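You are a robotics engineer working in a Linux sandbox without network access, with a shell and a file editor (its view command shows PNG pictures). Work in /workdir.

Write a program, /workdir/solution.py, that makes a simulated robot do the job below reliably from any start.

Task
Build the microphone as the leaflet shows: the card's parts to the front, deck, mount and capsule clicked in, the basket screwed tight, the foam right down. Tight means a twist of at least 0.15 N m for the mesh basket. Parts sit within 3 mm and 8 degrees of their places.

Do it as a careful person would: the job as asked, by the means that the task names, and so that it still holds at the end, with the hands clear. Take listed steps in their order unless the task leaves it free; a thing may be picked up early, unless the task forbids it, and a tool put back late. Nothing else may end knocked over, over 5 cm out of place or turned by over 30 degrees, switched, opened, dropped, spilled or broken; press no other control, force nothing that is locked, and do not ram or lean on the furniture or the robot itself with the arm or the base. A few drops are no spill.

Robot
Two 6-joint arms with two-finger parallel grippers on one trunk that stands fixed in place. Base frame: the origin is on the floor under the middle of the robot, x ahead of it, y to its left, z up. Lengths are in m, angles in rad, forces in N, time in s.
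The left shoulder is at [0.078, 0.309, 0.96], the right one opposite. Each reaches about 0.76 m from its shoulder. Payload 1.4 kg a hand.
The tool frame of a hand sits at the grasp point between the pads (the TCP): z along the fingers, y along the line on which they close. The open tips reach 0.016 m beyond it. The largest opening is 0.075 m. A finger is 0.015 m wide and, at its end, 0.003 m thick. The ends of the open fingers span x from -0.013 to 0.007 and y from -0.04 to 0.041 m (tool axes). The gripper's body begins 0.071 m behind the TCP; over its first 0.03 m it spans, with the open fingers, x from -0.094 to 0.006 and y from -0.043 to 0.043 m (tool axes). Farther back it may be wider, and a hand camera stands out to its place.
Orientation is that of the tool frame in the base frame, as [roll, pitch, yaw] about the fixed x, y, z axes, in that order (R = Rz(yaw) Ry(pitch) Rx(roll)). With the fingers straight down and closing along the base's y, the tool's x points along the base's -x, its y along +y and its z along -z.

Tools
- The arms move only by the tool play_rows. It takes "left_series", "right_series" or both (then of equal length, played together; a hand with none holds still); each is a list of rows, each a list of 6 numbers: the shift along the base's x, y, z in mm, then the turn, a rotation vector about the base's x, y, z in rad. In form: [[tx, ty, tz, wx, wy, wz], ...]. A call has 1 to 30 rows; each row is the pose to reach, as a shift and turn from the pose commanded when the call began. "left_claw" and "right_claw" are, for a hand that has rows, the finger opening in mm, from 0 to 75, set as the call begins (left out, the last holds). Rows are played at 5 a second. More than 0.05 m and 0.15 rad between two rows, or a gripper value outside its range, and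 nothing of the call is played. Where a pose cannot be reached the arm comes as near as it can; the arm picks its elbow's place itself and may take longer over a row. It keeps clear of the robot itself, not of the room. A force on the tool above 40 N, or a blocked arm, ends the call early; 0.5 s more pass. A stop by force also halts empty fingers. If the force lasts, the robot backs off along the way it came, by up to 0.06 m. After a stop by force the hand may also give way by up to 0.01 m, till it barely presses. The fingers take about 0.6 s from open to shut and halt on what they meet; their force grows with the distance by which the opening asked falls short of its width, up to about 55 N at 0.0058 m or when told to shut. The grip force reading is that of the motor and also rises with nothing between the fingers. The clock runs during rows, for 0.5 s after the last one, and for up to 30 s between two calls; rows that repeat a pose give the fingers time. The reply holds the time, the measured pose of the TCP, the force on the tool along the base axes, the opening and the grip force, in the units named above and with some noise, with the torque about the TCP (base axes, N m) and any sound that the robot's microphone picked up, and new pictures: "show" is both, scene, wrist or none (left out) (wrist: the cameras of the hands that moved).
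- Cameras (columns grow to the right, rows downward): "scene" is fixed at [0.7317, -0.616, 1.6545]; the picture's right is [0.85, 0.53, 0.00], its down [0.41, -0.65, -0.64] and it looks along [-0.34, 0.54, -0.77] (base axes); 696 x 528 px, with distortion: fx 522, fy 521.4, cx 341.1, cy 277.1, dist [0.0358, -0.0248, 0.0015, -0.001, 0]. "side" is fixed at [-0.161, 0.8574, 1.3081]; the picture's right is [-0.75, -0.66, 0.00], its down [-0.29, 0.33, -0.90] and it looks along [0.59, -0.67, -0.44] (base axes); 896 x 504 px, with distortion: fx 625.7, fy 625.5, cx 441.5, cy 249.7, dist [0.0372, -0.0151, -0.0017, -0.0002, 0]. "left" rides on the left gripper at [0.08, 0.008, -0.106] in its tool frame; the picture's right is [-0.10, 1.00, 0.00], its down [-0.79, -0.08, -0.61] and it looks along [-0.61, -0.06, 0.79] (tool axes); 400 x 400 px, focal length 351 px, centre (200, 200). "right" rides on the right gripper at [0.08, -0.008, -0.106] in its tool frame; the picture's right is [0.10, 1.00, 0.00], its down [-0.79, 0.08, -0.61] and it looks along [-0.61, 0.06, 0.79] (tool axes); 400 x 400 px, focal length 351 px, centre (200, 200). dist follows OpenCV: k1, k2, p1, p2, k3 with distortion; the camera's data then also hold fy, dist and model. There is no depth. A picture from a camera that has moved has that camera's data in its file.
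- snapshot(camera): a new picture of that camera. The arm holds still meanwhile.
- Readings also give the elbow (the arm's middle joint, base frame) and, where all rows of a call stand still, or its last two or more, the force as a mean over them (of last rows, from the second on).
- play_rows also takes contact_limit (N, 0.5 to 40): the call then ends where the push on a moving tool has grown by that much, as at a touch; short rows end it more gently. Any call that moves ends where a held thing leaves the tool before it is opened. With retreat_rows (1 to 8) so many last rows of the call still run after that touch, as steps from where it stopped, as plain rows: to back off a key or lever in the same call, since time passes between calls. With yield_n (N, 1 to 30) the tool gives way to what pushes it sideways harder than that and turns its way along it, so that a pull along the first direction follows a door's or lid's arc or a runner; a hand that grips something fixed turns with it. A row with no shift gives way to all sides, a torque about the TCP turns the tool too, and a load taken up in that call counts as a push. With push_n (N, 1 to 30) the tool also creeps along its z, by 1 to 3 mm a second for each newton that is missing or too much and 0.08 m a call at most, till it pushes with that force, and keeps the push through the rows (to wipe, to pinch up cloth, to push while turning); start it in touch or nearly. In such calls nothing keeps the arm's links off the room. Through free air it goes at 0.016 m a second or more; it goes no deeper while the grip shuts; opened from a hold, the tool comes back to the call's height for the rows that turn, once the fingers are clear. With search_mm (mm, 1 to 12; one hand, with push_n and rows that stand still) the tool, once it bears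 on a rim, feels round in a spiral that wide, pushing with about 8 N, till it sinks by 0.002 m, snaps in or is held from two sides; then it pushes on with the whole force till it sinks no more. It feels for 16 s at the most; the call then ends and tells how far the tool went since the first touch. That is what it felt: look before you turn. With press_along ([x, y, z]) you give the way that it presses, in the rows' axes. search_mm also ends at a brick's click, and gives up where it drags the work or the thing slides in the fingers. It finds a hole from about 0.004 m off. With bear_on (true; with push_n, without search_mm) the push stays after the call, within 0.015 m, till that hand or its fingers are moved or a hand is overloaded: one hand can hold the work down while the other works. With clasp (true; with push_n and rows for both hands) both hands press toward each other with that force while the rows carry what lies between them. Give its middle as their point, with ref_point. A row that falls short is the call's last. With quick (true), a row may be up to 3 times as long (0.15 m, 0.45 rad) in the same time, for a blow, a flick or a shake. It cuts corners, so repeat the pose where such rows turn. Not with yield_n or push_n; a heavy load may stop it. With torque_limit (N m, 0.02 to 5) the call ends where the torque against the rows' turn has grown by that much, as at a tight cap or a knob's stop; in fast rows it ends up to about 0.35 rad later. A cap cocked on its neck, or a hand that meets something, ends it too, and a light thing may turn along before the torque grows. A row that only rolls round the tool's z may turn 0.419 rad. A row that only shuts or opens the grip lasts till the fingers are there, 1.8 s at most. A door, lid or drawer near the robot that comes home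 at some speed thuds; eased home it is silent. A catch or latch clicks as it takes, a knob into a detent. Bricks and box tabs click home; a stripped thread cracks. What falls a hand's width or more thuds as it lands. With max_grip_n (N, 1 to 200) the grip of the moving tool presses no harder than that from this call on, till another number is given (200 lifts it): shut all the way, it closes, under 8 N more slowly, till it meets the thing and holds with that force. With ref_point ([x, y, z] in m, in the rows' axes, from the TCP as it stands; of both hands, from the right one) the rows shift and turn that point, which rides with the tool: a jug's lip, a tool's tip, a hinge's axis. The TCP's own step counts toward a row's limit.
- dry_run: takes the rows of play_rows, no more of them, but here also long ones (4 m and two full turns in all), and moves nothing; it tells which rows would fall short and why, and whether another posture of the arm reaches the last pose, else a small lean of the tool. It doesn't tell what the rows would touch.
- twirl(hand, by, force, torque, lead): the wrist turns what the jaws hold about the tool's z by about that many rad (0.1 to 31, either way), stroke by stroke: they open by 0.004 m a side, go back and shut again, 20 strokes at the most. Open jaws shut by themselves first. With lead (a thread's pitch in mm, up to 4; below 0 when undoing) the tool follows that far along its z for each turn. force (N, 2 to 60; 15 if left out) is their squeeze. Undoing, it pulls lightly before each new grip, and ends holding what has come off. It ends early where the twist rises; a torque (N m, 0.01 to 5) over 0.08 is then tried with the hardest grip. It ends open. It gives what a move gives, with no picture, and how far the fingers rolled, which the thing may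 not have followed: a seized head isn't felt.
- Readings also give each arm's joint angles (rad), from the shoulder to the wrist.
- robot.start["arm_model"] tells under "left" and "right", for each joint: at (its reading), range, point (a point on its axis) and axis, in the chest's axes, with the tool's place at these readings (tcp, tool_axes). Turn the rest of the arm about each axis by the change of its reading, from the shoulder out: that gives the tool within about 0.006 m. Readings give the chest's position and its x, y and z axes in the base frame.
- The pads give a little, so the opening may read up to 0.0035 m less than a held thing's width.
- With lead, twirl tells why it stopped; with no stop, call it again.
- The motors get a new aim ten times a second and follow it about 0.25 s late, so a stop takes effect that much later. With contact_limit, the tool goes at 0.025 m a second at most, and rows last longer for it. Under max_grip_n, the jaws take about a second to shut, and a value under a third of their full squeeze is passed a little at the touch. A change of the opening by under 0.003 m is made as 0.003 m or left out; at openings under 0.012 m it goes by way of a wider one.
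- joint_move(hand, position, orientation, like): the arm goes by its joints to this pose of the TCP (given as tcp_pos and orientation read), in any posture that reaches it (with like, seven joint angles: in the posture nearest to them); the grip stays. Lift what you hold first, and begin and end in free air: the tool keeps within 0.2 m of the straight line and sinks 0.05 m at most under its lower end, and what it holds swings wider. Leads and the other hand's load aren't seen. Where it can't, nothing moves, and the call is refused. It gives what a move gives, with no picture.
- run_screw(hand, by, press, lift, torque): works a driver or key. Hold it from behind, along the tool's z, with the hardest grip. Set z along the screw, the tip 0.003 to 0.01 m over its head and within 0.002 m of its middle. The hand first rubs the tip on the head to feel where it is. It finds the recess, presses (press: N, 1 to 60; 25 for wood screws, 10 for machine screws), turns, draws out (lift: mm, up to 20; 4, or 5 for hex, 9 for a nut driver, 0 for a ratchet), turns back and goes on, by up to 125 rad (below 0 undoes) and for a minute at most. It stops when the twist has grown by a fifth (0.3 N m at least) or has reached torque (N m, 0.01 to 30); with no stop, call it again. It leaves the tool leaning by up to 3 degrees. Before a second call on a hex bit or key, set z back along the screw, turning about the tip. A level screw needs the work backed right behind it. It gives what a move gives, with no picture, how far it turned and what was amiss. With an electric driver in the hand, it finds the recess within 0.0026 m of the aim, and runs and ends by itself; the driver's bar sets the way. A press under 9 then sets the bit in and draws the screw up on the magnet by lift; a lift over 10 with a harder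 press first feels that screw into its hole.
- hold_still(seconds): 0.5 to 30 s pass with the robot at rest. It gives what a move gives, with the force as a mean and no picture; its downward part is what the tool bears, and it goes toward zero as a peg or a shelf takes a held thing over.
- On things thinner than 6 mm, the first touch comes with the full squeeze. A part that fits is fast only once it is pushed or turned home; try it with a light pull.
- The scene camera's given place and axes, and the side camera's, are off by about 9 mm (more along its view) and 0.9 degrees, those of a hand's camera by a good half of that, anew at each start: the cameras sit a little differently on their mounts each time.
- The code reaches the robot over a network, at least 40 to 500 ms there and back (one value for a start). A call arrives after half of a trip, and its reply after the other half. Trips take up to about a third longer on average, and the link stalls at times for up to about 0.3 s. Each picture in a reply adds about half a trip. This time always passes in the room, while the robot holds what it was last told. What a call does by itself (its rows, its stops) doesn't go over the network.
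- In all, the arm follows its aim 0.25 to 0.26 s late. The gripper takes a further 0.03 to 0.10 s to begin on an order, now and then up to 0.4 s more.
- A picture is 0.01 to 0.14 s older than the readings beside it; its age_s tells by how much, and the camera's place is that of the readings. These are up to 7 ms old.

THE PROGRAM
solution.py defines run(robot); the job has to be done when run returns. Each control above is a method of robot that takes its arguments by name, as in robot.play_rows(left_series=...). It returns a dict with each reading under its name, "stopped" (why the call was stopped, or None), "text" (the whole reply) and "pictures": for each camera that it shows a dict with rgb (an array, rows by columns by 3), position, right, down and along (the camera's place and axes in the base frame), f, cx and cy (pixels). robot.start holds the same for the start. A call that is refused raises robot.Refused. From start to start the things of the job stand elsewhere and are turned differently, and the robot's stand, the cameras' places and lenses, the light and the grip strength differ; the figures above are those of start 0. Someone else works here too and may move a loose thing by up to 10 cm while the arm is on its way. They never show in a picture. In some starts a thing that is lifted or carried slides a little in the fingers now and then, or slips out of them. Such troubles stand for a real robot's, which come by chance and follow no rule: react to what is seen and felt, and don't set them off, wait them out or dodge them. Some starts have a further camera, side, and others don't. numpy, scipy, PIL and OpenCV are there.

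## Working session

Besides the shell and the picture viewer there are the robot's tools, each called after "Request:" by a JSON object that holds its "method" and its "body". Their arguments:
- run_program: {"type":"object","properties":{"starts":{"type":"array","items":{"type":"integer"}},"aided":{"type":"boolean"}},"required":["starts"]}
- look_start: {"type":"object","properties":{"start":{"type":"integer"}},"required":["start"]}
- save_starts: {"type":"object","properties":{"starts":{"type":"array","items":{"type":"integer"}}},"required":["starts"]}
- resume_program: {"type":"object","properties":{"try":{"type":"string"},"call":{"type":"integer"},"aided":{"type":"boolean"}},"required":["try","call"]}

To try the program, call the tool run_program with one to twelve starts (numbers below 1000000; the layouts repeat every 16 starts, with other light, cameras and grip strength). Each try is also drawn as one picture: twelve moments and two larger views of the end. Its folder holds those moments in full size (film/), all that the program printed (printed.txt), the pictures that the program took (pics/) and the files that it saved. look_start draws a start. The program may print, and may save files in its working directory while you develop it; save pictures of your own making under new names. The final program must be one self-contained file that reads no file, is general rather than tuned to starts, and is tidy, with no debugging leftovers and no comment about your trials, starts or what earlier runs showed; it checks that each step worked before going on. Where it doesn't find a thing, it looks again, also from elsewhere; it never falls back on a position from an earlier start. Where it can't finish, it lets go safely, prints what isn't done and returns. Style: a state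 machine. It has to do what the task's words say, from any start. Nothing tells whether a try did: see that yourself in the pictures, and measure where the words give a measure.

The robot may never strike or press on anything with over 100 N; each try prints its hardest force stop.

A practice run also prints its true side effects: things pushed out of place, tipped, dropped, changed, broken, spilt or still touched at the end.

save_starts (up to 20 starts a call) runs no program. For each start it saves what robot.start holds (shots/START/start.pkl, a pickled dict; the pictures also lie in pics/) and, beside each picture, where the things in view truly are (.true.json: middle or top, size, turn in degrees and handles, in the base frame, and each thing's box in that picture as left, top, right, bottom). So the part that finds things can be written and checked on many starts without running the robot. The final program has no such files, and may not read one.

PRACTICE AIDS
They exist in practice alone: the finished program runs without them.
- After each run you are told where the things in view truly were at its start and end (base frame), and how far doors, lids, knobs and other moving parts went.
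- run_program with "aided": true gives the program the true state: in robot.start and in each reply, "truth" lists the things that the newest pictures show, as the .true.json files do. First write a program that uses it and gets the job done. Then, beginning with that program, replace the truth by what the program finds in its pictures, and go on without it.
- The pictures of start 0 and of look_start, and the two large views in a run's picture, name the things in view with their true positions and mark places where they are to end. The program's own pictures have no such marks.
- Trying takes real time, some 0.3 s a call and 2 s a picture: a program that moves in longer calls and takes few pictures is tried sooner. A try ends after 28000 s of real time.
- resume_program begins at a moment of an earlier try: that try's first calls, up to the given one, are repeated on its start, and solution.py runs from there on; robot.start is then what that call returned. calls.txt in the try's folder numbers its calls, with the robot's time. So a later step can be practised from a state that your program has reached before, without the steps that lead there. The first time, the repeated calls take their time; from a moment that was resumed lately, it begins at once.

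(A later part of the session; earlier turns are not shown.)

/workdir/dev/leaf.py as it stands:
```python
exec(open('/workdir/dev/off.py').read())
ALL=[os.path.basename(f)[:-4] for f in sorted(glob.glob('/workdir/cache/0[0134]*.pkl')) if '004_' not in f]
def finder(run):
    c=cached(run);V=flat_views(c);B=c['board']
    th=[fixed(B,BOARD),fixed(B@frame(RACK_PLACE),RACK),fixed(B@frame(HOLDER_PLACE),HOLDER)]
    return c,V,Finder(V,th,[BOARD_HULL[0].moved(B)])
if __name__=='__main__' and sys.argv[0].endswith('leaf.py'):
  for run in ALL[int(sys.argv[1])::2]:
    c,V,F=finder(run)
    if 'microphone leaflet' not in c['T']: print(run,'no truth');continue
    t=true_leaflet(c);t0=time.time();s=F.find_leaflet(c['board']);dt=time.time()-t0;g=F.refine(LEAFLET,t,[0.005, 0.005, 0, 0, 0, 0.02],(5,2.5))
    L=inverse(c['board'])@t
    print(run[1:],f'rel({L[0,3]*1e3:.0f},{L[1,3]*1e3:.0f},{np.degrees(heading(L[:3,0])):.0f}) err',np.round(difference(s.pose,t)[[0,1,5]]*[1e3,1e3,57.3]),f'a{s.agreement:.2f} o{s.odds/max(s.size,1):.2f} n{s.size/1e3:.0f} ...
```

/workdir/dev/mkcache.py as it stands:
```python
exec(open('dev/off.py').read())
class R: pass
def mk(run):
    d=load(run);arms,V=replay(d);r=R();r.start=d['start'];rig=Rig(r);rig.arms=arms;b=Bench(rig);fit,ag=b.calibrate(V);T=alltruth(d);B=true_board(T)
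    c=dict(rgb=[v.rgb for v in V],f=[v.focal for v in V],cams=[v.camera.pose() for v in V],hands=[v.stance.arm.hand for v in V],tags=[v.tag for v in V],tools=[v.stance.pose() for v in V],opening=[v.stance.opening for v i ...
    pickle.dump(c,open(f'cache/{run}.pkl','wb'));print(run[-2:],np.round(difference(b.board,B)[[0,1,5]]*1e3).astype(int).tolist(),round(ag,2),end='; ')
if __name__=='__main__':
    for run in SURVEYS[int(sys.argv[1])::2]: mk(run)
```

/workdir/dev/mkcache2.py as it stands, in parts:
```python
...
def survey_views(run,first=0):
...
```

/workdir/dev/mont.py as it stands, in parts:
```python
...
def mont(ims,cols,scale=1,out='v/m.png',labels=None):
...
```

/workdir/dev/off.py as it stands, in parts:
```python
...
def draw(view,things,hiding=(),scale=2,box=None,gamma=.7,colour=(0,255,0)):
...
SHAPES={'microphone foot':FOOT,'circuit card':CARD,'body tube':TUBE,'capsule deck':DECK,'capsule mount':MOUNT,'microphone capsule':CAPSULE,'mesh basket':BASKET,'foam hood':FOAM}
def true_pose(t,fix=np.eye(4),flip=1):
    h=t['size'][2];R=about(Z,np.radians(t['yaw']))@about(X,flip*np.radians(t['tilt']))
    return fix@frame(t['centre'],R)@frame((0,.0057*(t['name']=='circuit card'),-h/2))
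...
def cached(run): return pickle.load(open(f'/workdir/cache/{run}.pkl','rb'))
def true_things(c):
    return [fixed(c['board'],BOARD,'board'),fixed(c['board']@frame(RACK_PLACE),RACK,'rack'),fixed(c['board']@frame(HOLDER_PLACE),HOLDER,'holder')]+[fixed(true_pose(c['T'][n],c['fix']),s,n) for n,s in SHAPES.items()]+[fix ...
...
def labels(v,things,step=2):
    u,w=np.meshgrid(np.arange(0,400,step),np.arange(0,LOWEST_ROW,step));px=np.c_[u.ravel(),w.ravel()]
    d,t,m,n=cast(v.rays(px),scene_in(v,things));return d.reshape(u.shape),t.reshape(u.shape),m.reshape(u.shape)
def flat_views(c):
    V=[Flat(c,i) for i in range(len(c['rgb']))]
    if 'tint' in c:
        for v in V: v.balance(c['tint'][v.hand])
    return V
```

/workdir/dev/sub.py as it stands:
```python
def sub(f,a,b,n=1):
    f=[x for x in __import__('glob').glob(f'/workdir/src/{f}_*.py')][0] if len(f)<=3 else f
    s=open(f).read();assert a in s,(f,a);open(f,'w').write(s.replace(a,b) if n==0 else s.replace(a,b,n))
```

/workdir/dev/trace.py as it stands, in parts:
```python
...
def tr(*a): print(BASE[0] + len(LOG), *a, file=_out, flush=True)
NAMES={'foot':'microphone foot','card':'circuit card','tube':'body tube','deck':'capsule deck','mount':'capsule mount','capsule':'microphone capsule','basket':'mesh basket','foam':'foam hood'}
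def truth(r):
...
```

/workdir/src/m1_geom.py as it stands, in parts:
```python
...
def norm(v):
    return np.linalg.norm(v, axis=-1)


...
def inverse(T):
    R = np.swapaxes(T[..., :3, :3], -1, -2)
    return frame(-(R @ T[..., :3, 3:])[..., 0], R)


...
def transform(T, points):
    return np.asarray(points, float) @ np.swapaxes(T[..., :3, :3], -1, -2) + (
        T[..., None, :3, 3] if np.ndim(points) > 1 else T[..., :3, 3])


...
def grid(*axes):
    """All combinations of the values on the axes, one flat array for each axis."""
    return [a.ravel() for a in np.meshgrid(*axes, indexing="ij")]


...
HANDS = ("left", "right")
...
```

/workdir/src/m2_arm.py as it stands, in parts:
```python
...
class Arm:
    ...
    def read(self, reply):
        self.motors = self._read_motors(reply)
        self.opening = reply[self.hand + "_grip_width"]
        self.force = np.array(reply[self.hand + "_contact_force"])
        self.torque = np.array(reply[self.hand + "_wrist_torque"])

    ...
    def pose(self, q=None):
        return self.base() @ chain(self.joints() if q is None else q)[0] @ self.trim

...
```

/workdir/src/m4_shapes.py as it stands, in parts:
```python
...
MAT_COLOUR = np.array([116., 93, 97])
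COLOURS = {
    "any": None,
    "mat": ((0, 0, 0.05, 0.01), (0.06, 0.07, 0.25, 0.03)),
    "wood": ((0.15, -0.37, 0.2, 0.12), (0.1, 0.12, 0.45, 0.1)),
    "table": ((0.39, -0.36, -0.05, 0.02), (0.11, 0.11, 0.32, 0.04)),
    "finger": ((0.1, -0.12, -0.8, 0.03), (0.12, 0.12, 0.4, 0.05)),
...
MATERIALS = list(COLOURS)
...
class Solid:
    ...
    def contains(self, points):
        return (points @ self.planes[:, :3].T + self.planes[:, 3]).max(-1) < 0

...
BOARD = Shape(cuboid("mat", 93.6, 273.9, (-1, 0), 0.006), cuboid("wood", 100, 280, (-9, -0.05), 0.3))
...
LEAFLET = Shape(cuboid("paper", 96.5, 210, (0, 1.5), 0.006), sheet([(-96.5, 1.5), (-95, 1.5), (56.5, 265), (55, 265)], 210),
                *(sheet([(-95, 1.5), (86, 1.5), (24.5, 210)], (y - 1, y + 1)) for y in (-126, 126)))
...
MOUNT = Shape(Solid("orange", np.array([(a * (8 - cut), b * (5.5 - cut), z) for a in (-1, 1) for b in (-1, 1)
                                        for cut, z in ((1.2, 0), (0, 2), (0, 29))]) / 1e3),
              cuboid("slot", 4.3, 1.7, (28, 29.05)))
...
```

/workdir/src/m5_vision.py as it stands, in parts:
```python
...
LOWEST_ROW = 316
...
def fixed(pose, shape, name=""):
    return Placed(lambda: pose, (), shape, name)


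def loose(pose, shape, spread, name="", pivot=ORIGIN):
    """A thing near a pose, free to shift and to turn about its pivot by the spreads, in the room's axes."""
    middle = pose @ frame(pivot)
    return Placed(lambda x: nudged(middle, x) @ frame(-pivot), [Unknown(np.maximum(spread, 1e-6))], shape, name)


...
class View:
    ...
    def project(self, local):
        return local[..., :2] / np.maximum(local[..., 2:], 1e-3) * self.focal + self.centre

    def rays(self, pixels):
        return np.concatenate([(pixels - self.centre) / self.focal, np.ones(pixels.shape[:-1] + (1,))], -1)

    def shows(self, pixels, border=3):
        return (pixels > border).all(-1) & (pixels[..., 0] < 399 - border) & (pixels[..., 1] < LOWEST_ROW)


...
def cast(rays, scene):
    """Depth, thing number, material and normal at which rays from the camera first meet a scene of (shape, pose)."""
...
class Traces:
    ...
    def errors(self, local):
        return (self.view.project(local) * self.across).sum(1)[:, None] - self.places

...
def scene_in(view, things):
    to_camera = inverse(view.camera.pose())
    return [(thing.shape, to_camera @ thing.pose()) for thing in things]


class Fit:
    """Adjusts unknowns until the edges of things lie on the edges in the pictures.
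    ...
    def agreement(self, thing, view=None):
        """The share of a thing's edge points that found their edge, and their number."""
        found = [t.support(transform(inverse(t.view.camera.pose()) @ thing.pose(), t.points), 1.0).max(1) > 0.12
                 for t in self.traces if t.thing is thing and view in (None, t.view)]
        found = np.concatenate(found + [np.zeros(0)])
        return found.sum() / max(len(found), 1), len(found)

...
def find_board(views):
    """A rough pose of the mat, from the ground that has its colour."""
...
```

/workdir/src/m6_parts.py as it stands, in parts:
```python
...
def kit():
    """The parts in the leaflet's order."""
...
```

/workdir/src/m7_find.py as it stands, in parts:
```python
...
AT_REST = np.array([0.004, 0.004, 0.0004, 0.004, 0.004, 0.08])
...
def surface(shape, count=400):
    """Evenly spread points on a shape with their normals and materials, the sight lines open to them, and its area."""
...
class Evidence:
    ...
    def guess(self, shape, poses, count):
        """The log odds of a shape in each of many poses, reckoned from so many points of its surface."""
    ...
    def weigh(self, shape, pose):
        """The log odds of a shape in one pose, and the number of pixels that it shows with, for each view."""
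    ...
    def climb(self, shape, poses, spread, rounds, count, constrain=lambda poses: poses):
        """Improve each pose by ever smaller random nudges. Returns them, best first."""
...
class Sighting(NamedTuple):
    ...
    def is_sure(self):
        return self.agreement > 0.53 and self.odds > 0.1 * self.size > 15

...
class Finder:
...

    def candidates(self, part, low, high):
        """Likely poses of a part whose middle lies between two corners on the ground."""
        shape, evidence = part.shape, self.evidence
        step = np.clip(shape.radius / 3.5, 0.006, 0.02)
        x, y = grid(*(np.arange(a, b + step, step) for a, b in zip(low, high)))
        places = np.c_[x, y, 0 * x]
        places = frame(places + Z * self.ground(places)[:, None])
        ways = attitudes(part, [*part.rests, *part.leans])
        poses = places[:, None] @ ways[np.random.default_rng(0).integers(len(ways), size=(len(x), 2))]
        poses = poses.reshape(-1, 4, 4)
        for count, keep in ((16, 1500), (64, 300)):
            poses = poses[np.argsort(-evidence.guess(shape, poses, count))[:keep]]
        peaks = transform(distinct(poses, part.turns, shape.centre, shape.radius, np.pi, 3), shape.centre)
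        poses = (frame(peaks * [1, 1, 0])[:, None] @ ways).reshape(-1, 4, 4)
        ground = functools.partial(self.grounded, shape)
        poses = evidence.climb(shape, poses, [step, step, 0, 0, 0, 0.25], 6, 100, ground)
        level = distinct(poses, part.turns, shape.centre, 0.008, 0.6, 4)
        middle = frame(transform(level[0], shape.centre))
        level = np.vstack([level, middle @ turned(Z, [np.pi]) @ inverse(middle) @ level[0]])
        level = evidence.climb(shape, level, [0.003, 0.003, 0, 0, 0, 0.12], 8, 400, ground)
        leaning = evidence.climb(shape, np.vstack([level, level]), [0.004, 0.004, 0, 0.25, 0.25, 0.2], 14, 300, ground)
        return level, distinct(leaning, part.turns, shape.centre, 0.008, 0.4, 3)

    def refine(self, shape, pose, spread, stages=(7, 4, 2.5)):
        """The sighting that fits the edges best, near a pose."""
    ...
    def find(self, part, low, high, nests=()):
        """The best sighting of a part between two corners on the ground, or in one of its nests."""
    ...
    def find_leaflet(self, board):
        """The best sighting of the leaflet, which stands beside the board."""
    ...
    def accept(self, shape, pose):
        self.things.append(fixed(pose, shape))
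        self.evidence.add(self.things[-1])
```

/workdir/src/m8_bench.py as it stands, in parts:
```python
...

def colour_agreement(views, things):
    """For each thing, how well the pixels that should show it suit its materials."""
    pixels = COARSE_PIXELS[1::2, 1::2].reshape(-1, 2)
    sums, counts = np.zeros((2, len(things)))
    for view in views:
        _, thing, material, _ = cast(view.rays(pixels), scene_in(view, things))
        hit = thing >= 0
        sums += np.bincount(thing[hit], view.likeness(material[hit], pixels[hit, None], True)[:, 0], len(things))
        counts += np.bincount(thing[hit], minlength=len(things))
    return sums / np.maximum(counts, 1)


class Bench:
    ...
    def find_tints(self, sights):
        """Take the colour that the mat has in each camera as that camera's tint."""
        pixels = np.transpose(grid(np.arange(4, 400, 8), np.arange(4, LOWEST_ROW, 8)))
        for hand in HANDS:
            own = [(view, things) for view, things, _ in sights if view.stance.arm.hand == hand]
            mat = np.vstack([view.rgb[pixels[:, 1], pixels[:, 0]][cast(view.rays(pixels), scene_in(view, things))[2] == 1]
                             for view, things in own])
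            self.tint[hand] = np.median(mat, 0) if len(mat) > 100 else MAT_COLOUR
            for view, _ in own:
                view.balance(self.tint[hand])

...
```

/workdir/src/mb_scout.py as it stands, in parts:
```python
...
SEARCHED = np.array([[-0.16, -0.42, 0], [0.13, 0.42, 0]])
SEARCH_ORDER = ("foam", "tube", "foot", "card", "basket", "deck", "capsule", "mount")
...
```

View /tmp/m.png

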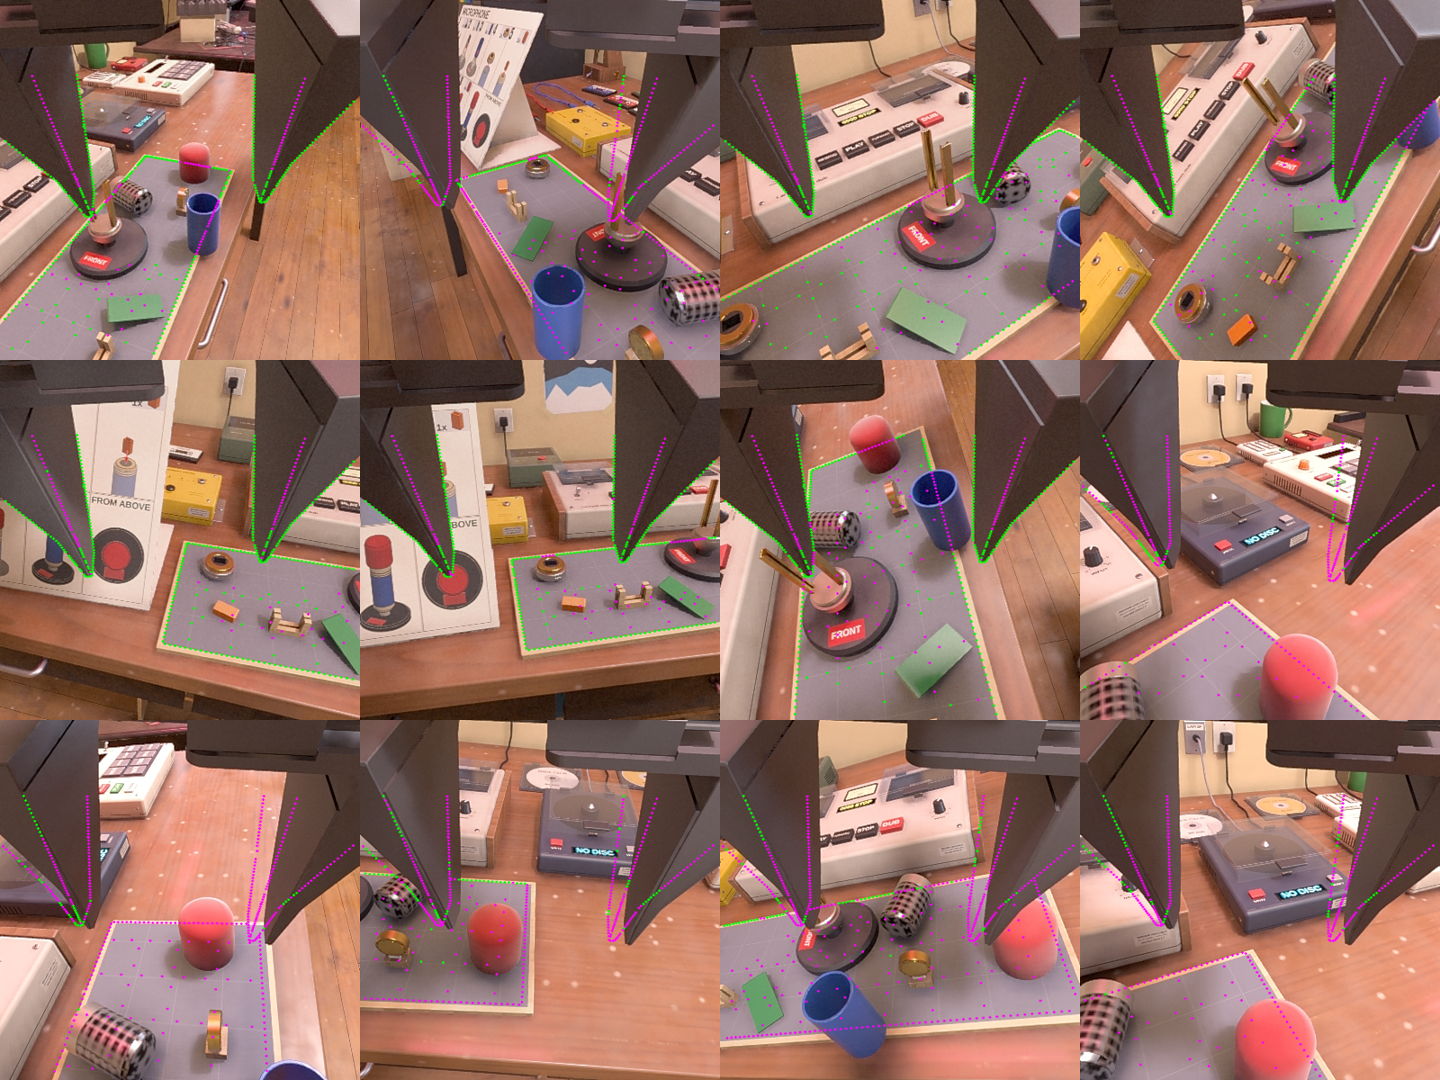

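```bash
cd /workdir && cat > /tmp/c.py <<'EOF'
exec(open('/workdir/dev/mkcache2.py').read())
for first in (0,34):
  b,V,T=survey_views('044_start39',first)
  board = loose(find_board(V), BOARD, [0.04, 0.04, 0, 0, 0, 0.08])
  unknowns = [u for view in V for u in view.stance.unknowns] + board.unknowns
  sights = [(view, [board, *view.fingers], []) for view in V]
  Fit([(view, [board], []) for view in V], unknowns, (120, 70))
  b.find_tints(sights);Fit(sights, unknowns, (50, 40, 25, 25));b.find_tints(sights)
  fit = Fit(sights, unknowns, (14, 14, 9, 6, 4, 3, 2.5))
  R=[v for v in V if v.stance.arm.hand=='right']
  for v in R: print([f'{fit.agreement(t,v)[0]:.2f}' for t in (board,*v.fingers)],end=' ')
  print(b.rig.arms['right'].errors.value*1e3,b.tint['right'])
  if not first: ims=[draw(v,[board,*v.fingers],scale=2) for v in R[:4]]
mont(ims,2,0.8,'/tmp/m.png')
EOF
OMP_NUM_THREADS=1 python3 /tmp/c.py; grep -n "COLOURS = " -A22 src/m4_shapes.py; grep -n "FINGERS = " -B12 -A3 src/m4_shapes.py
```

```text
['0.60', '0.65', '0.69'] ['0.23', '0.73', '0.73'] ['0.08', '0.70', '0.72'] ['0.63', '0.74', '0.72'] ['0.40', '0.57', '0.70'] ['0.35', '0.72', '0.74'] [ 16.6  -1.1   4.1   2.3  11.1  35.4  -3.4   2.3   0.7   1.5 -11.2   0.2  -0.2  -1.2   4.1   3.4   5.3  -3.   29.2  -0.4 113.1 154.4 150.4] [123.  85.  85.]
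['0.58', '0.60', '0.72'] ['0.65', '0.71', '0.74'] ['0.67', '0.69', '0.75'] ['0.64', '0.72', '0.67'] ['0.57', '0.74', '0.63'] ['0.82', '0.68', '0.75'] [  8.2  -5.1   1.4  10.    9.   33.3  -1.7   3.1  -2.   -0.9 -11.    0.1  -0.9  -1.3   4.1   2.4   9.9  -4.1  22.8  -1.  116.7 157.4 150.3] [125.  89.  92.]
8:COLOURS = {
9-    "any": None,
10-    "mat": ((0, 0, 0.05, 0.01), (0.06, 0.07, 0.25, 0.03)),
11-    "wood": ((0.15, -0.37, 0.2, 0.12), (0.1, 0.12, 0.45, 0.1)),
12-    "table": ((0.39, -0.36, -0.05, 0.02), (0.11, 0.11, 0.32, 0.04)),
13-    "finger": ((0.1, -0.12, -0.8, 0.03), (0.12, 0.12, 0.4, 0.05)),
14-    "black": ((0.1, 0.01, -0.7, 0.04), (0.12, 0.08, 0.45, 0.07)),
15-    "hole": ((0.18, 0, -1.7, 0.22), (0.16, 0.1, 0.45, 0.12)),
16-    "green": ((-0.55, -0.53, -0.25, 0.04), (0.27, 0.15, 0.4, 0.06)),
17-    "blue": ((-0.44, 0.64, -0.27, 0.03), (0.2, 0.16, 0.38, 0.05)),
18-    "orange": ((0.57, -0.97, -0.1, 0.07), (0.14, 0.27, 0.35, 0.07)),
19-    "red": ((0.9, -0.07, -0.2, 0.02), (0.35, 0.1, 0.5, 0.04)),
20-    "label": ((0.85, -0.08, 0, 0.11), (0.5, 0.12, 0.45, 0.07)),
21-    "brass": ((0.36, -0.8, -0.35, 0.1), (0.24, 0.4, 0.45, 0.09)),
22-    "steel": ((0.08, -0.07, -0.17, 0.12), (0.17, 0.11, 0.5, 0.09)),
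23-    "mesh": ((0.09, -0.06, -0.38, 0.2), (0.18, 0.1, 0.5, 0.1)),
24-    "white": ((0, -0.1, 0.55, 0.18), (0.13, 0.1, 0.4, 0.09)),
25-    "paper": ((0.04, -0.14, 0.35, 0.04), (0.11, 0.1, 0.5, 0.07)),
26-    "slot": ((0.8, -1.15, -0.55, 0.3), (0.2, 0.3, 0.35, 0.08)),
27-    "yellow": ((0.19, -1.0, -0.2, 0.12), (0.14, 0.35, 0.4, 0.08)),
28-}
29-MATERIALS = list(COLOURS)
30-SHADE = np.float32([0.15, -0.11, -0.8])
106-def drum(material, radius, low, high, pose=np.eye(4), sides=40):
107-    return lathed(material, [(radius, low), (radius, high)], pose, sides)
108-
109-
110-def finger_shape(side):
111-    """One finger with its pad in the plane y = 0."""
112-    def section(z):
113-        back = -0.0067 - 0.695 * (FINGER_TIP - z)
114-        return [(FINGER_FRONT, 0, z), (FINGER_FRONT, side * finger_thickness(z), z), (back, 0, z), (back, side * 0.002, z)]
115-    return Shape(*(Solid("finger", section(a) + section(b)) for a, b in ((FINGER_TIP, -0.0097), (-0.0097, -0.064))))
116-
117-
118:FINGERS = {side: finger_shape(side) for side in (-1, 1)}
119-MAT_HALF = np.array([0.094, 0.274])
120-MAT_GRID = np.array([0.047, 0.04893])
121-BOARD = Shape(cuboid("mat", 93.6, 273.9, (-1, 0), 0.006), cuboid("wood", 100, 280, (-9, -0.05), 0.3))
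```

View /tmp/m.png

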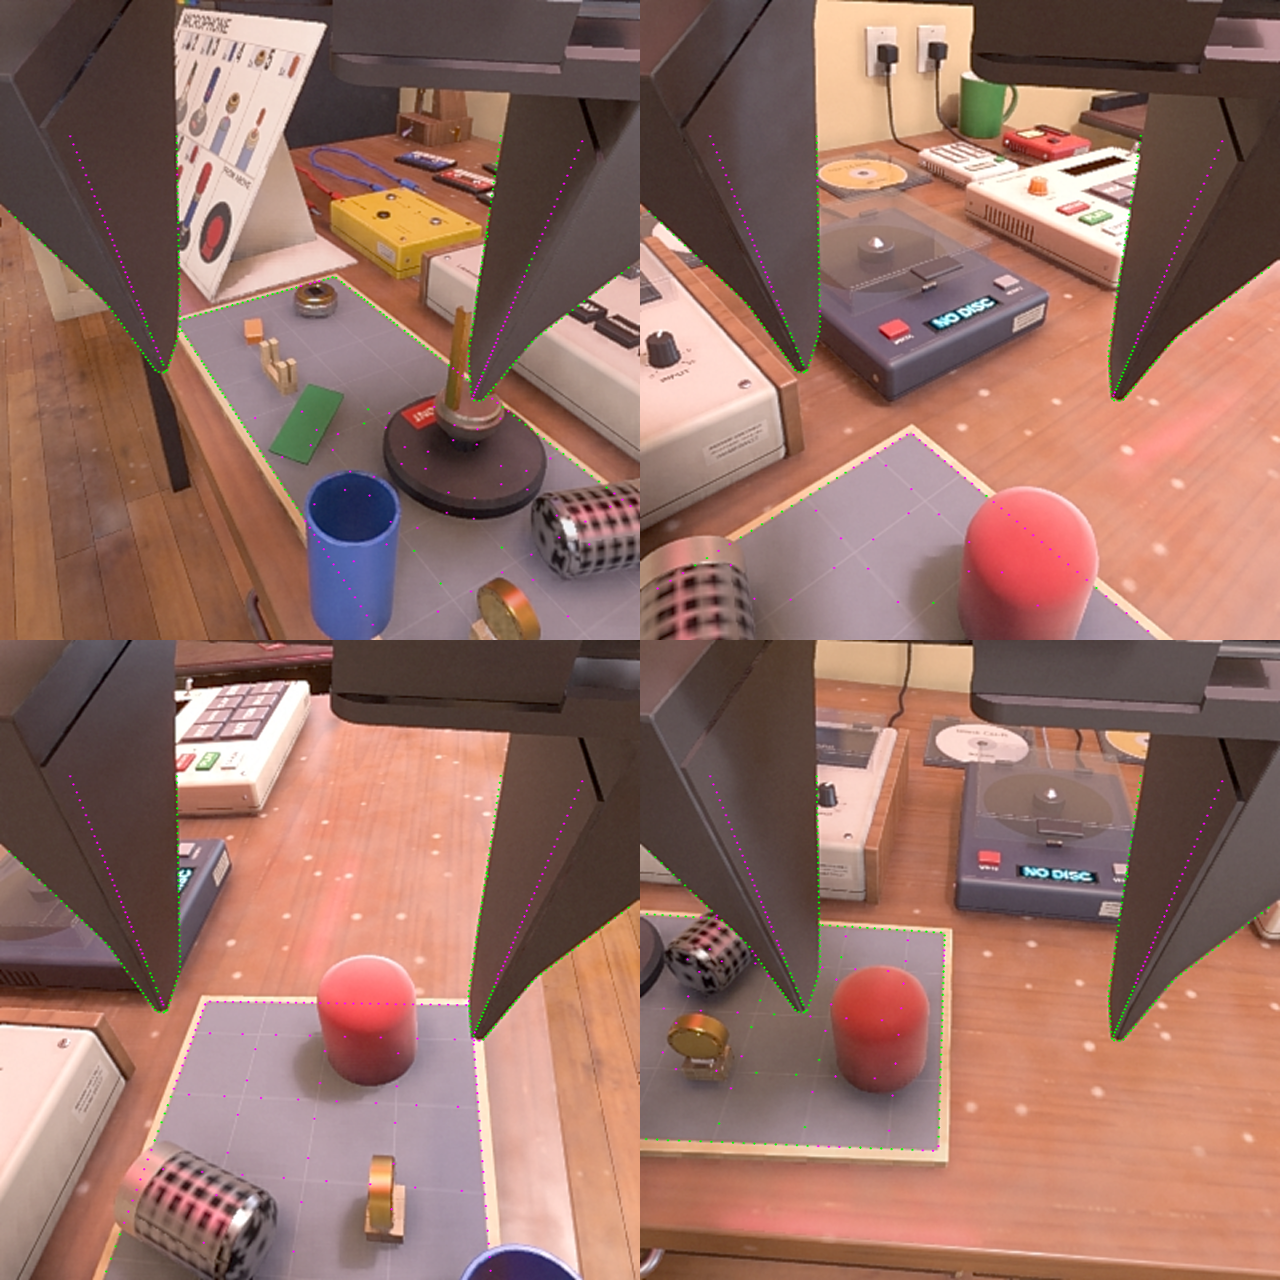

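```bash
cd /workdir && cat > /tmp/c.py <<'EOF'
exec(open('/workdir/dev/leaf.py').read())
np.set_printoptions(precision=2,suppress=True,linewidth=190)
# colours of the wooden rim and the mat by brightness of the brightest channel, over all cached surveys
rows={1:[],2:[]}
for run in ALL:
    c=cached(run)
    if len(c['T'])<9 or any(n not in c['T'] for n in SHAPES) or 'microphone leaflet' not in c['T']: continue
    V=flat_views(c);th=true_things(c)
    for v in V:
        d,t,m=labels(v,th+v.fing,4)
        for k in (1,2):
            ok=(m==k)&(t==0)
            if k==1: ok=cv2.erode(np.uint8(ok),np.ones((5,5)))>0
            if ok.sum()>30: rows[k].append(np.r_[np.median(v.colours[:LOWEST_ROW:4,::4][ok],0)[:3],np.median(v.rgb[:LOWEST_ROW:4,::4][ok].max(1)),np.log(c['tint'][v.hand][0]/c['tint'][v.hand][1])])
for k in (1,2):
    R=np.array(rows[k]);print(MATERIALS[k],COLOURS[MATERIALS[k]])
    for a,b in itertools.pairwise((0,80,110,140,170,200,220,240,256)):
        s=(R[:,3]>=a)&(R[:,3]<b)
        if s.sum()>1: print(a,s.sum(),R[s].mean(0)[:3],R[s].std(0)[:3],'slope on cast',np.round(np.polyfit(R[s,4],R[s,0],1)[0],2))
c=cached('044_start39');V=flat_views(c);th=true_things(c)
for v in V:
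    d,t,m=labels(v,th+v.fing,2);print(v.hand[0],*[(np.median(v.colours[:LOWEST_ROW:2,::2][(m==k)&(t==0)],0)[:3],np.median(v.rgb[:LOWEST_ROW:2,::2][(m==k)&(t==0)],0)) for k in (1,2)])
EOF
OMP_NUM_THREADS=1 python3 /tmp/c.py | sed 's/array//g'
```

```text
mat ((0, 0, 0.05, 0.01), (0.06, 0.07, 0.25, 0.03))
0 7 [-0.1   0.02  0.11] [0.02 0.04 0.08] slope on cast -0.01
80 149 [-0.04  0.02  0.09] [0.03 0.03 0.09] slope on cast -0.35
110 208 [-0.04  0.04  0.15] [0.03 0.03 0.08] slope on cast -0.34
140 43 [-0.05  0.04  0.2 ] [0.04 0.02 0.09] slope on cast -0.7
170 9 [-0.03  0.02  0.22] [0.01 0.01 0.04] slope on cast 0.33
wood ((0.15, -0.37, 0.2, 0.12), (0.1, 0.12, 0.45, 0.1))
110 2 [ 0.12 -0.32  0.13] [0.05 0.06 0.09] slope on cast -1.05
140 24 [ 0.11 -0.31  0.41] [0.08 0.04 0.13] slope on cast -1.26
170 115 [ 0.15 -0.33  0.39] [0.04 0.04 0.1 ] slope on cast -0.3
200 125 [ 0.13 -0.32  0.46] [0.05 0.03 0.1 ] slope on cast -0.61
220 92 [ 0.1  -0.3   0.52] [0.05 0.04 0.09] slope on cast -0.47
240 59 [ 0.03 -0.29  0.51] [0.07 0.04 0.12] slope on cast -0.62
l (([-0.01,  0.1 ,  0.25], dtype=float32), ([147., 119., 128.])) (([ 0.08, -0.21,  0.51], dtype=float32), ([236., 179., 145.]))
r (([-0.13,  0.08,  0.13], dtype=float32), ([118.,  94., 102.])) (([ 0.07, -0.26,  0.05], dtype=float32), ([134.,  80.,  61.]))
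l (([0.  , 0.08, 0.13], dtype=float32), ([131., 106., 111.])) (([ 0.12, -0.23,  0.44], dtype=float32), ([229., 164., 127.]))
l (([ 0.04,  0.01, -0.08], dtype=float32), ([110.,  86.,  84.])) (([ 0.18, -0.28,  0.34], dtype=float32), ([215., 143., 101.]))
l (([0.  , 0.09, 0.16], dtype=float32), ([135., 108., 116.])) (([ 0.1 , -0.24,  0.44], dtype=float32), ([227., 165., 128.]))
l (([0.  , 0.09, 0.14], dtype=float32), ([131., 106., 113.])) (([ 0.12, -0.25,  0.35], dtype=float32), ([212., 152., 118.]))
l (([0.01, 0.08, 0.09], dtype=float32), ([126., 101., 107.])) (([ 0.1 , -0.21,  0.5 ], dtype=float32), ([232., 170., 131.]))
r (([-0.15,  0.08,  0.39], dtype=float32), ([153., 124., 134.])) (([ 0.14, -0.21,  0.28], dtype=float32), ([170. , 103.5,  85. ]))
r (([-0.16,  0.08,  0.41], dtype=float32), ([153., 126., 140.])) (([ 0.1 , -0.2 ,  0.37], dtype=float32), ([163., 114., 101.]))
r (([-0.11, -0.01, -0.15], dtype=float32), ([95., 72., 70.])) (([-0.1 , -0.22,  0.39], dtype=float32), ([168., 126., 113.]))
r (([-0.14,  0.06,  0.24], dtype=float32), ([131., 106., 113.])) (([-0.14, -0.17,  0.5 ], dtype=float32), ([206., 140., 141.]))
r (([-0.11,  0.01,  0.16], dtype=float32), ([127.,  98.,  98.])) (([ 0.16, -0.17,  0.33], dtype=float32), ([171.,  98.,  85.]))
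```

```bash
cd /workdir && cat > /tmp/c.py <<'EOF'
exec(open('/workdir/dev/leaf.py').read())
np.set_printoptions(precision=2,suppress=True,linewidth=190)
def commonest(rgb):
    hue=np.log((rgb[:,::2]+4.)/(rgb[:,1:2]+4.));middle=np.median(hue,0)
    for reach in (0.2,0.12,0.08,0.06,0.06):
        alike=norm(hue-middle)<reach;middle=hue[alike].mean(0)
    return rgb[alike].mean(0),alike.mean()
px=np.transpose(grid(np.arange(4, 400, 8), np.arange(4, LOWEST_ROW, 8)));D=[]
for run in ALL:
    c=cached(run);V=flat_views(c);B=fixed(c['board'],BOARD)
    for h in HANDS:
        mat=np.vstack([v.rgb[px[:,1],px[:,0]][cast(v.rays(px),scene_in(v,[B,*v.fing]))[2]==1] for v in V if v.hand==h])
        m,share=commonest(mat);r=m/c['tint'][h]+.06
        D.append([np.log(r[0]/r[1]),np.log(r[2]/r[1]),np.log(r.mean()/1.06),share,*np.log(m[::2]/m[1]),m[1]])
D=np.array(D);print(D.mean(0),D.std(0),D.min(0),D.max(0),sep='\n')
EOF
OMP_NUM_THREADS=1 python3 /tmp/c.py; cat dev/colours.py; grep -n MAT_COLOUR src/*.py
```

```text
[-0.05  0.04  0.09  0.52  0.21  0.06 96.1 ]
[ 0.04  0.02  0.05  0.08  0.04  0.03 13.77]
[-0.16  0.01  0.    0.35  0.13 -0.1  64.58]
[  0.01   0.11   0.23   0.68   0.32   0.12 134.26]
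"""usage: colours.py RUN...: replays each run with its own solution.py and stores pixel colours by material in cache/col_RUN.pkl"""
import sys,os,pickle
def gather(run):
    G={};os.makedirs('/tmp/rp_'+run,exist_ok=True);os.chdir('/tmp/rp_'+run)
    exec(compile(open(f'/workdir/runs/{run}/solution.py').read(),'sol','exec'),G)
    np=G['np'];cv2=G['cv2'];G['DRAW'][0]=False
    d=pickle.load(open(f'/workdir/runs/{run}/log.pkl','rb'))
    class End(BaseException): pass
    class R:
        class Refused(Exception): pass
        start=d['start'];n=0
        def __getattr__(s,name):
            def f(**k):
                if s.n>=len(d['log']) or d['log'][s.n]['name']!=name: raise End()
                s.n+=1;return d['log'][s.n-1]['reply']
            return f
    out=[];ex=G['Bench'].examine;robot=R()
    def examine(self,arms,parts,*a,**k):
        r=ex(self,arms,parts,*a,**k);fit,sights=G['LAST'][0]
        if tuple(r[parts[0]])[0]<.45: return r
        for view,traced,hiding in sights:
            P=G['COARSE_PIXELS'];_,thing,mat,_=G['cast'](view.rays(P.reshape(-1,2)),G['scene_in'](view,traced+hiding))
            thing=thing.reshape(P.shape[:2]);mat=mat.reshape(P.shape[:2]);key=np.uint16((thing+1)*32+mat)
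            ok=(cv2.erode(key,np.ones((3,3),np.uint8))==cv2.dilate(key,np.ones((3,3),np.uint8)))&(thing>=0)&(thing<len(traced))
            for kk in np.unique(key[ok]):
                w=ok&(key==kk);t=kk//32-1;c=view.colours[P[w][:,1],P[w][:,0]]
                c=c[np.random.permutation(len(c))[:150]]
                held=t<len(parts) and self.holder(parts[t]) is view.stance.arm
                out.append((G['MATERIALS'][kk%32],parts[t].name if t<len(parts) else '-',bool(held),robot.n,c))
        return r
    G['Bench'].examine=examine
    try: G['run'](robot)
    except End: print('ended at',robot.n)
    pickle.dump(out,open(f'/workdir/cache/col_{run}.pkl','wb'))
for run in sys.argv[1:]: gather(run)
src/m4_shapes.py:7:MAT_COLOUR = np.array([116., 93, 97])
src/m8_bench.py:49:        self.tint = {hand: MAT_COLOUR for hand in HANDS}
src/m8_bench.py:145:            self.tint[hand] = np.median(mat, 0) if len(mat) > 100 else MAT_COLOUR
```

```bash
cd /workdir && cat > /tmp/e.py <<'EOF'
exec(open('dev/sub.py').read())
sub('m8','''            self.tint[hand] = np.median(mat, 0) if len(mat) > 100 else MAT_COLOUR
''','''            self.tint[hand] = commonest_colour(mat) * HALF_SHADE if len(mat) > 100 else MAT_COLOUR
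''')
sub('m8','''def colour_agreement(views, things):''','''def commonest_colour(rgb):
    """The mean of those pixels whose hue is the commonest."""
    hue = np.log((rgb[:, ::2] + 4.0) / (rgb[:, 1:2] + 4.0))
    alike = np.ones(len(rgb), bool)
    for reach in (0.2, 0.12, 0.08, 0.06, 0.06):
        off = norm(hue - np.median(hue[alike], 0))
        alike = off <= max(reach, off.min())
    return rgb[alike].mean(0)


def colour_agreement(views, things):''')
sub('m4','''SHADE = np.float32([0.15, -0.11, -0.8])''','''SHADE = np.float32([0.15, -0.11, -0.8])
HALF_SHADE = np.array([0.955, 0.906, 0.869])''')
sub('m8','''        """Take the colour that the mat has in each camera as that camera's tint."""''','''        """Take the colour that the mat has in each camera, half in the shade, as that camera's tint."""''')
EOF
python3 /tmp/e.py; sed -n 1,8p src/m4_shapes.py; export OMP_NUM_THREADS=1
(python3 dev/mkcache2.py 030_start2 030_start3 030_start4 030_start8 038_start2 038_start3 038_start4 038_start8 044_start39 044_start39:34 &
python3 dev/mkcache2.py 043_start0 043_start5 043_start6 043_start8 044_start33 044_start45 044_start46 044_start47 044_start5; wait) | tr '\n' ';'; (python3 dev/mkcache.py 0 & python3 dev/mkcache.py 1; wait)
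```

```text
# ----------------------------------------------------------------------------- shapes

# Colours as log(red/green), log(blue/green), log(brightness) and local contrast, taken against
# the mat's colour: their middle and their spread.
MAT_COLOUR = np.array([116., 93, 97])
COLOURS = {
043_start0 [-9, -1, 2] 0.67;030_start2 [-10, 1, 3] 0.71;030_start3 [-5, -5, -15] 0.71;043_start5 [6, -2, -3] 0.65;030_start4 [18, 2, -1] 0.62;043_start6 [-9, 2, 1] 0.66;030_start8 [-6, -8, -12] 0.69;043_start8 [-5, -9, -15] 0.7;044_start33 [-1, 5, 15] 0.66;038_start2 [-8, 0, -2] 0.67;044_start45 [4, 1, 9] 0.68;038_start3 [-6, -5, -14] 0.7;044_start46 [-7, 0, 5] 0.69;038_start4 [18, 2, -4] 0.65;044_start47 [-1, -12, -16] 0.65;038_start8 [-5, -8, -13] 0.69;044_start5 [6, -2, -4] 0.65;044_start39 [-9, 8, 20] 0.63;044_start39:34 [-7, 6, 16] 0.64;t0 [-11, 1, 3] 0.64; t2 [-11, 2, 1] 0.67; t4 [18, 2, -5] 0.69; t6 [-12, 2, -3] 0.66; 24 [-6, -9, -15] 0.66; 26 [6, 9, 19] 0.66; 28 [10, 8, 20] 0.68; 30 [-9, -1, 3] 0.72; t1 [-3, 6, 15] 0.63; t3 [-7, -5, -17] 0.7; t5 [6, -2, -4] 0.62; t7 [-11, 8, 19] 0.66; 25 [-3, 3, 10] 0.71; 27 [-5, 2, 8] 0.5; 29 [5, 1, 9] 0.66; 31 [0, -11, -14] 0.66; 
```

```bash
cd /workdir && cat > dev/findall.py <<'EOF'
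"""the survey's finder on all cached surveys; prints what is doubtful or off"""
exec(open('/workdir/dev/leaf.py').read())
NAME=dict(zip(SHAPES.values(),SHAPES))
def test(run):
    c,V,F=finder(run);B=c['board'];s=F.find_leaflet(B);F.accept(LEAFLET,s.pose);out=[];low=[]
    for p in sorted(kit(),key=lambda p:SEARCH_ORDER.index(p.name)):
        s=F.find(p,*transform(B,SEARCHED)[:,:2],np.array([B@n for n in p.nests]));t=c['T'].get(NAME[p.shape])
        d=norm(transform(s.pose,p.shape.centre)-transform(c['fix'],np.array(t['centre'])))*1e3 if t else -1
        if s.is_sure(): F.accept(p.shape,s.pose)
        if d>6.5 or not s.is_sure() or s.agreement<.68: out.append(f"{p.name}{'' if s.is_sure() else '?'} {d:.0f}mm a{s.agreement:.2f} o{s.odds/max(s.size,1):.2f} n{s.size:.0f}")
    print(run[1:],*out,sep=' | ',flush=True)
if __name__=='__main__' and sys.argv[0].endswith('findall.py'):
    for run in ALL[int(sys.argv[1])::2]: test(run)
EOF
export OMP_NUM_THREADS=1; time (python3 dev/findall.py 0 > /tmp/l0 & python3 dev/findall.py 1 > /tmp/l1; wait); sort /tmp/l0 /tmp/l1 | grep '|'
```

```text
43_start6 | mount? 377mm a0.52 o0.47 n4184
44_start39_34 | basket 7mm a0.72 o1.36 n26745
real	6m34.647s
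user	12m33.735s
sys	0m7.136s
```

```bash
cd /workdir && grep -n "find mount" runs/043_start6/trace.txt | cut -c1-170; cat > /tmp/c.py <<'EOF'
exec(open('/workdir/dev/findall.py').read())
c,V,F=finder('043_start6');t=c['T']['capsule mount'];P=true_pose(t,c['fix']);B=c['board'];print(t['centre'],inverse(B)@np.r_[t['centre'],1]*1e3)
p=kit()[4];print(F.refine(MOUNT,P,AT_REST)[1:],F.evidence.weigh(MOUNT,P))
s=F.find(p,*transform(B,SEARCHED)[:,:2]);print(s[1:],s.pose[:3,3]*1e3)
ims=[]
for T in (P,s.pose):
  for v in V:
    l=transform(inverse(v.camera.pose())@T,MOUNT.centre);px=v.project(l)
    if l[2]>0 and v.shows(px[None],0)[0]: ims.append(draw(v,[fixed(T,MOUNT)],v.fing,3,(px,40)))
mont(ims,6,1,'/tmp/m.png')
EOF
OMP_NUM_THREADS=1 python3 /tmp/c.py
```

```text
12:32   find mount agr0.53 odds0.31 n4211 at[ 416.4 -115.6  774.4] up[ 9.2 -3.8  0. ] err[  10.4 -373.6   -8.6]
15:44   find mount agr0.00 odds0.00 n0 at[ 410.8 -187.1  783.5] up[ 0.  0. 10.] err[   4.8 -445.1    0.5]
17:62   find mount agr0.97 odds1.63 n1374 at[395.6 259.5 783.3] up[-0. -0. 10.] err[-10.4   1.5   0.3]
[0.406, 0.258, 0.783] [ -34.5  218.3   14.  1000. ]
(np.float64(1605.5502548217773), np.float64(954.0), np.float64(0.8780487804878049)) [[  0.   91.9   0.  590.9 906.9   0.    0.    0.    0.    0.    0.    0. ]
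 [  0.  116.    0.  342.  512.    0.    0.    0.    0.    0.    0.    0. ]]
(np.float64(6734.249786376953), np.float64(4726.0), np.float64(0.3333333333333333)) [ 400.9 -114.8  774.6]
```

View /tmp/m.png

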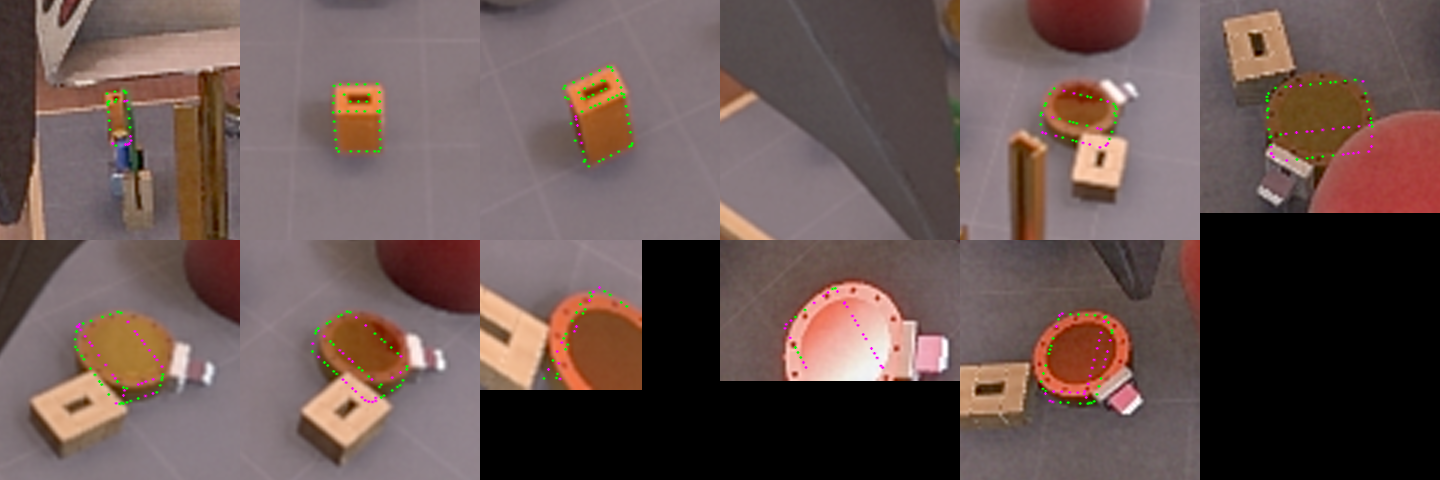

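```bash
cd /workdir && sed -n 31,100p src/m4_shapes.py
```

```text
HALF_SHADE = np.array([0.955, 0.906, 0.869])


class Solid:
    """A convex solid, kept as its planes and as points along its edges."""

    def __init__(self, material, corners, spacing=0.0015):
        corners = np.unique(np.round(corners, 7), axis=0)
        hull = ConvexHull(corners)
        self.material = MATERIALS.index(material)
        self.corners, self.triangles, self.facing = corners, corners[hull.simplices], hull.equations[:, :3]
        self.centre = (corners.min(0) + corners.max(0)) / 2
        self.radius = norm(corners - self.centre).max()
        self.planes = hull.equations[np.unique(np.round(hull.equations * [1, 1, 1, 30], 3), True, axis=0)[1]]
        face, side = np.nonzero(hull.neighbors > np.arange(len(hull.neighbors))[:, None])
        normals = np.stack([hull.equations[face, :3], hull.equations[hull.neighbors[face, side], :3]], 1)
        a, b = (corners[hull.simplices[face, (side + k) % 3]] for k in (1, 2))
        counts = np.ceil(norm(b - a) / spacing).astype(int) * (norm(normals[:, 0] - normals[:, 1]) > 0.01)
        edge = np.repeat(np.arange(len(a)), counts)
        share = (np.arange(len(edge)) - (np.cumsum(counts) - counts)[edge] + 0.5) / counts[edge]
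        self.points = a[edge] + (b - a)[edge] * share[:, None]
        self.tangents, self.normals = unit(b - a)[edge], normals[edge]
        self.sharp = (self.normals[:, 0] * self.normals[:, 1]).sum(1) < 0.85

    def outline(self, eye):
        """Points and directions of the edges that show from the eye."""
        facing = (self.normals * (eye - self.points)[:, None]).sum(2) > 0
        shown = (facing[:, 0] != facing[:, 1]) | (facing[:, 0] & self.sharp)
        return self.points[shown], self.tangents[shown]

    def contains(self, points):
        return (points @ self.planes[:, :3].T + self.planes[:, 3]).max(-1) < 0

    def hit(self, eye, rays):
        """How far along each ray the solid begins, and its normal there."""
        rate = rays @ self.planes[:, :3].T
        reach = -(self.planes[:, :3] @ eye + self.planes[:, 3]) / np.where(np.abs(rate) < 1e-9, 1e-9, rate)
        entering = np.where(rate < 0, reach, -np.inf)
        enter, leave = entering.max(1), np.where(rate < 0, np.inf, reach).min(1)
        return np.where((enter < leave) & (enter > 0), enter, np.inf), self.planes[entering.argmax(1), :3]


class Shape:
    """The solids that a thing is drawn with, and a ball round them all."""

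    def __init__(self, *solids):
        self.solids = solids
        self.corners = np.vstack([solid.corners for solid in solids])
        self.centre = (self.corners.min(0) + self.corners.max(0)) / 2
        self.radius = norm(self.corners - self.centre).max()
        self.outer = self.corners[ConvexHull(self.corners).vertices]
        self.outer = self.outer[::1 + len(self.outer) // 60]


def limits(extent):
    """Both ends of an extent; a single number stands for its negative and itself."""
    return (-extent, extent) if np.isscalar(extent) else extent


def cuboid(material, x, y, z, spacing=0.0015):
    """A box with the given extents in mm."""
    return Solid(material, np.array(list(itertools.product(*map(limits, (x, y, z))))) / 1e3, spacing)


def sheet(outline, y):
    """A paper prism with an outline of (x, z) between two limits of y, in mm."""
    return Solid("paper", np.array([(x, end, z) for x, z in outline for end in limits(y)]) / 1e3, 0.006)


def lathed(material, profile, pose=np.eye(4), sides=40):
```

```bash
cd /workdir && cat > /tmp/e.py <<'EOF'
exec(open('dev/sub.py').read())
sub('m7','''        for count, keep in ((16, 1500), (64, 300)):
            poses = poses[np.argsort(-evidence.guess(shape, poses, count))[:keep]]
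''','''        poses = poses[np.argsort(-evidence.guess(shape, poses, 16))[:1500]]
        poses = poses[np.lexsort([-evidence.guess(shape, poses, 64), self.overlap(shape, poses) > 0.25])]
''')
sub('m7','''    def candidates(self, part, low, high):''','''    def overlap(self, shape, poses):
        """The share of a shape that would lie inside the things already placed, in each pose."""
        points = transform(poses, (surface(shape)[0][:12] + shape.centre) / 2)
        inside = np.zeros(points.shape[:-1], bool)
        for thing in self.things:
            local = transform(inverse(thing.pose()), points)
            near = norm(local - thing.shape.centre) < thing.shape.radius
            inside[near] |= np.any([solid.contains(local[near]) for solid in thing.shape.solids], 0)
        return inside.mean(-1)

    def candidates(self, part, low, high):''')
sub('m7','''        poses = evidence.climb(shape, poses, [step, step, 0, 0, 0, 0.25], 6, 100, ground)
''','''        poses = evidence.climb(shape, poses, [step, step, 0, 0, 0, 0.25], 6, 100, ground)
        poses = poses[np.argsort(self.overlap(shape, poses) > 0.25, kind="stable")]
''')
sub('m7','self.agreement > 0.53 and','self.agreement > 0.58 and')
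EOF
python3 /tmp/e.py; cat > /tmp/c.py <<'EOF'
exec(open('/workdir/dev/findall.py').read())
for r in sys.argv[1:]: test(r)
EOF
export OMP_NUM_THREADS=1; (python3 /tmp/c.py 043_start6 010_start24 009_start2 & python3 /tmp/c.py 010_start30 010_start25 044_start47; wait); python3 dev/sum.py 044_start39 044_start46 | cut -c1-400
```

```text
43_start6
10_start30
10_start25
10_start24
44_start47
09_start2
044_start39 813 [32 TROUBLE the mat does not show clearly] 
  67 foot: r50w37>mat [84 MOVED mesh basket [-1. -2. 0.]] r20w37>mat 
  125 card: l80w32* =xy[ 6. -1.] z54 yaw-1 tilt0 
  158 tube: r30w46 =xy[0. 0.] z48 yaw-38 tilt0 
  210 deck: l30w46 [213 MOVED microphone leaflet [ 6. -1. 0.]] rim(272) rim(293) <298 snap> p24 =xy[0. 0.] z122 yaw-180 tilt0 
  306 mount: l70w16* [311 MOVED microphone leaflet [10. 17. 4.]] [312 MOVED microphone leaflet [2. 1. 2.]] [315 MOVED microphone leaflet [-6. 17. -6.]] =xy[0. 0.] z133 yaw2 tilt0 push_home p18 p21 <381 snap> p24 =xy[0. 0.] z132 yaw2 tilt0 
  387 capsule: r30w32 rim(415) rim(457) rim(480) rim(495) p18 <502 snap> p21 =xy[0. 0.] z153 yaw-179 tilt0 
  509 basket: r60w45* =xy[0. 0.] z141 yaw170 tilt0 s s s s s s s s s s s s s TIGHT(19.1: 15 20 26 18 40 deck0) =xy[0. 0.] z138 yaw170 tilt0 
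  773 foam: r30w58 [783 STOP stopped in row 1 (right hand): the held thing left the tool; the comma] =xy[1. 0.] z154 yaw167 tilt0
044_start46 571 
  30 foot: r10w37>mat 
  58 card: l60w32>mat l70w32* [88 OUT out of reach, approached as far as the arm can: row 3 (row 3: the arm ] [89 TROUBLE a move ended early (out of reach)] l70w32* [93 OUT out of reach, approached as far as the arm can: row 9 (row 9: the arm ] [94 TROUBLE a move ended early (out of reach)] l70w32* [98 OUT out of reach, approached as far as the arm can: row 9 (row 9: the arm ] [99 TROUBLE a move e
  154 tube: r20w46 =xy[0. 0.] z48 yaw-136 tilt0 
  201 deck: l20w46 rim(232) <237 snap> p24 =xy[0. 0.] z122 yaw-180 tilt0 
  245 mount: r20w16 p18 p21 <279 snap> p24 =xy[0. 0.] z132 yaw-180 tilt0 
  286 capsule: r20w32 <309 snap> p18 =xy[0. 0.] z153 yaw179 tilt0 
  316 basket: r60w45* =xy[0. 0.] z141 yaw76 tilt0 s s s s s s s s TIGHT(19.1: 25 26 29 28 44 deck-1) =xy[0. 0.] z138 yaw75 tilt0 
  536 foam: r20w58 [546 STOP stopped in row 1 (right hand): the held thing left the tool; the comma] =xy[0. 0.] z154 yaw104 tilt0
```

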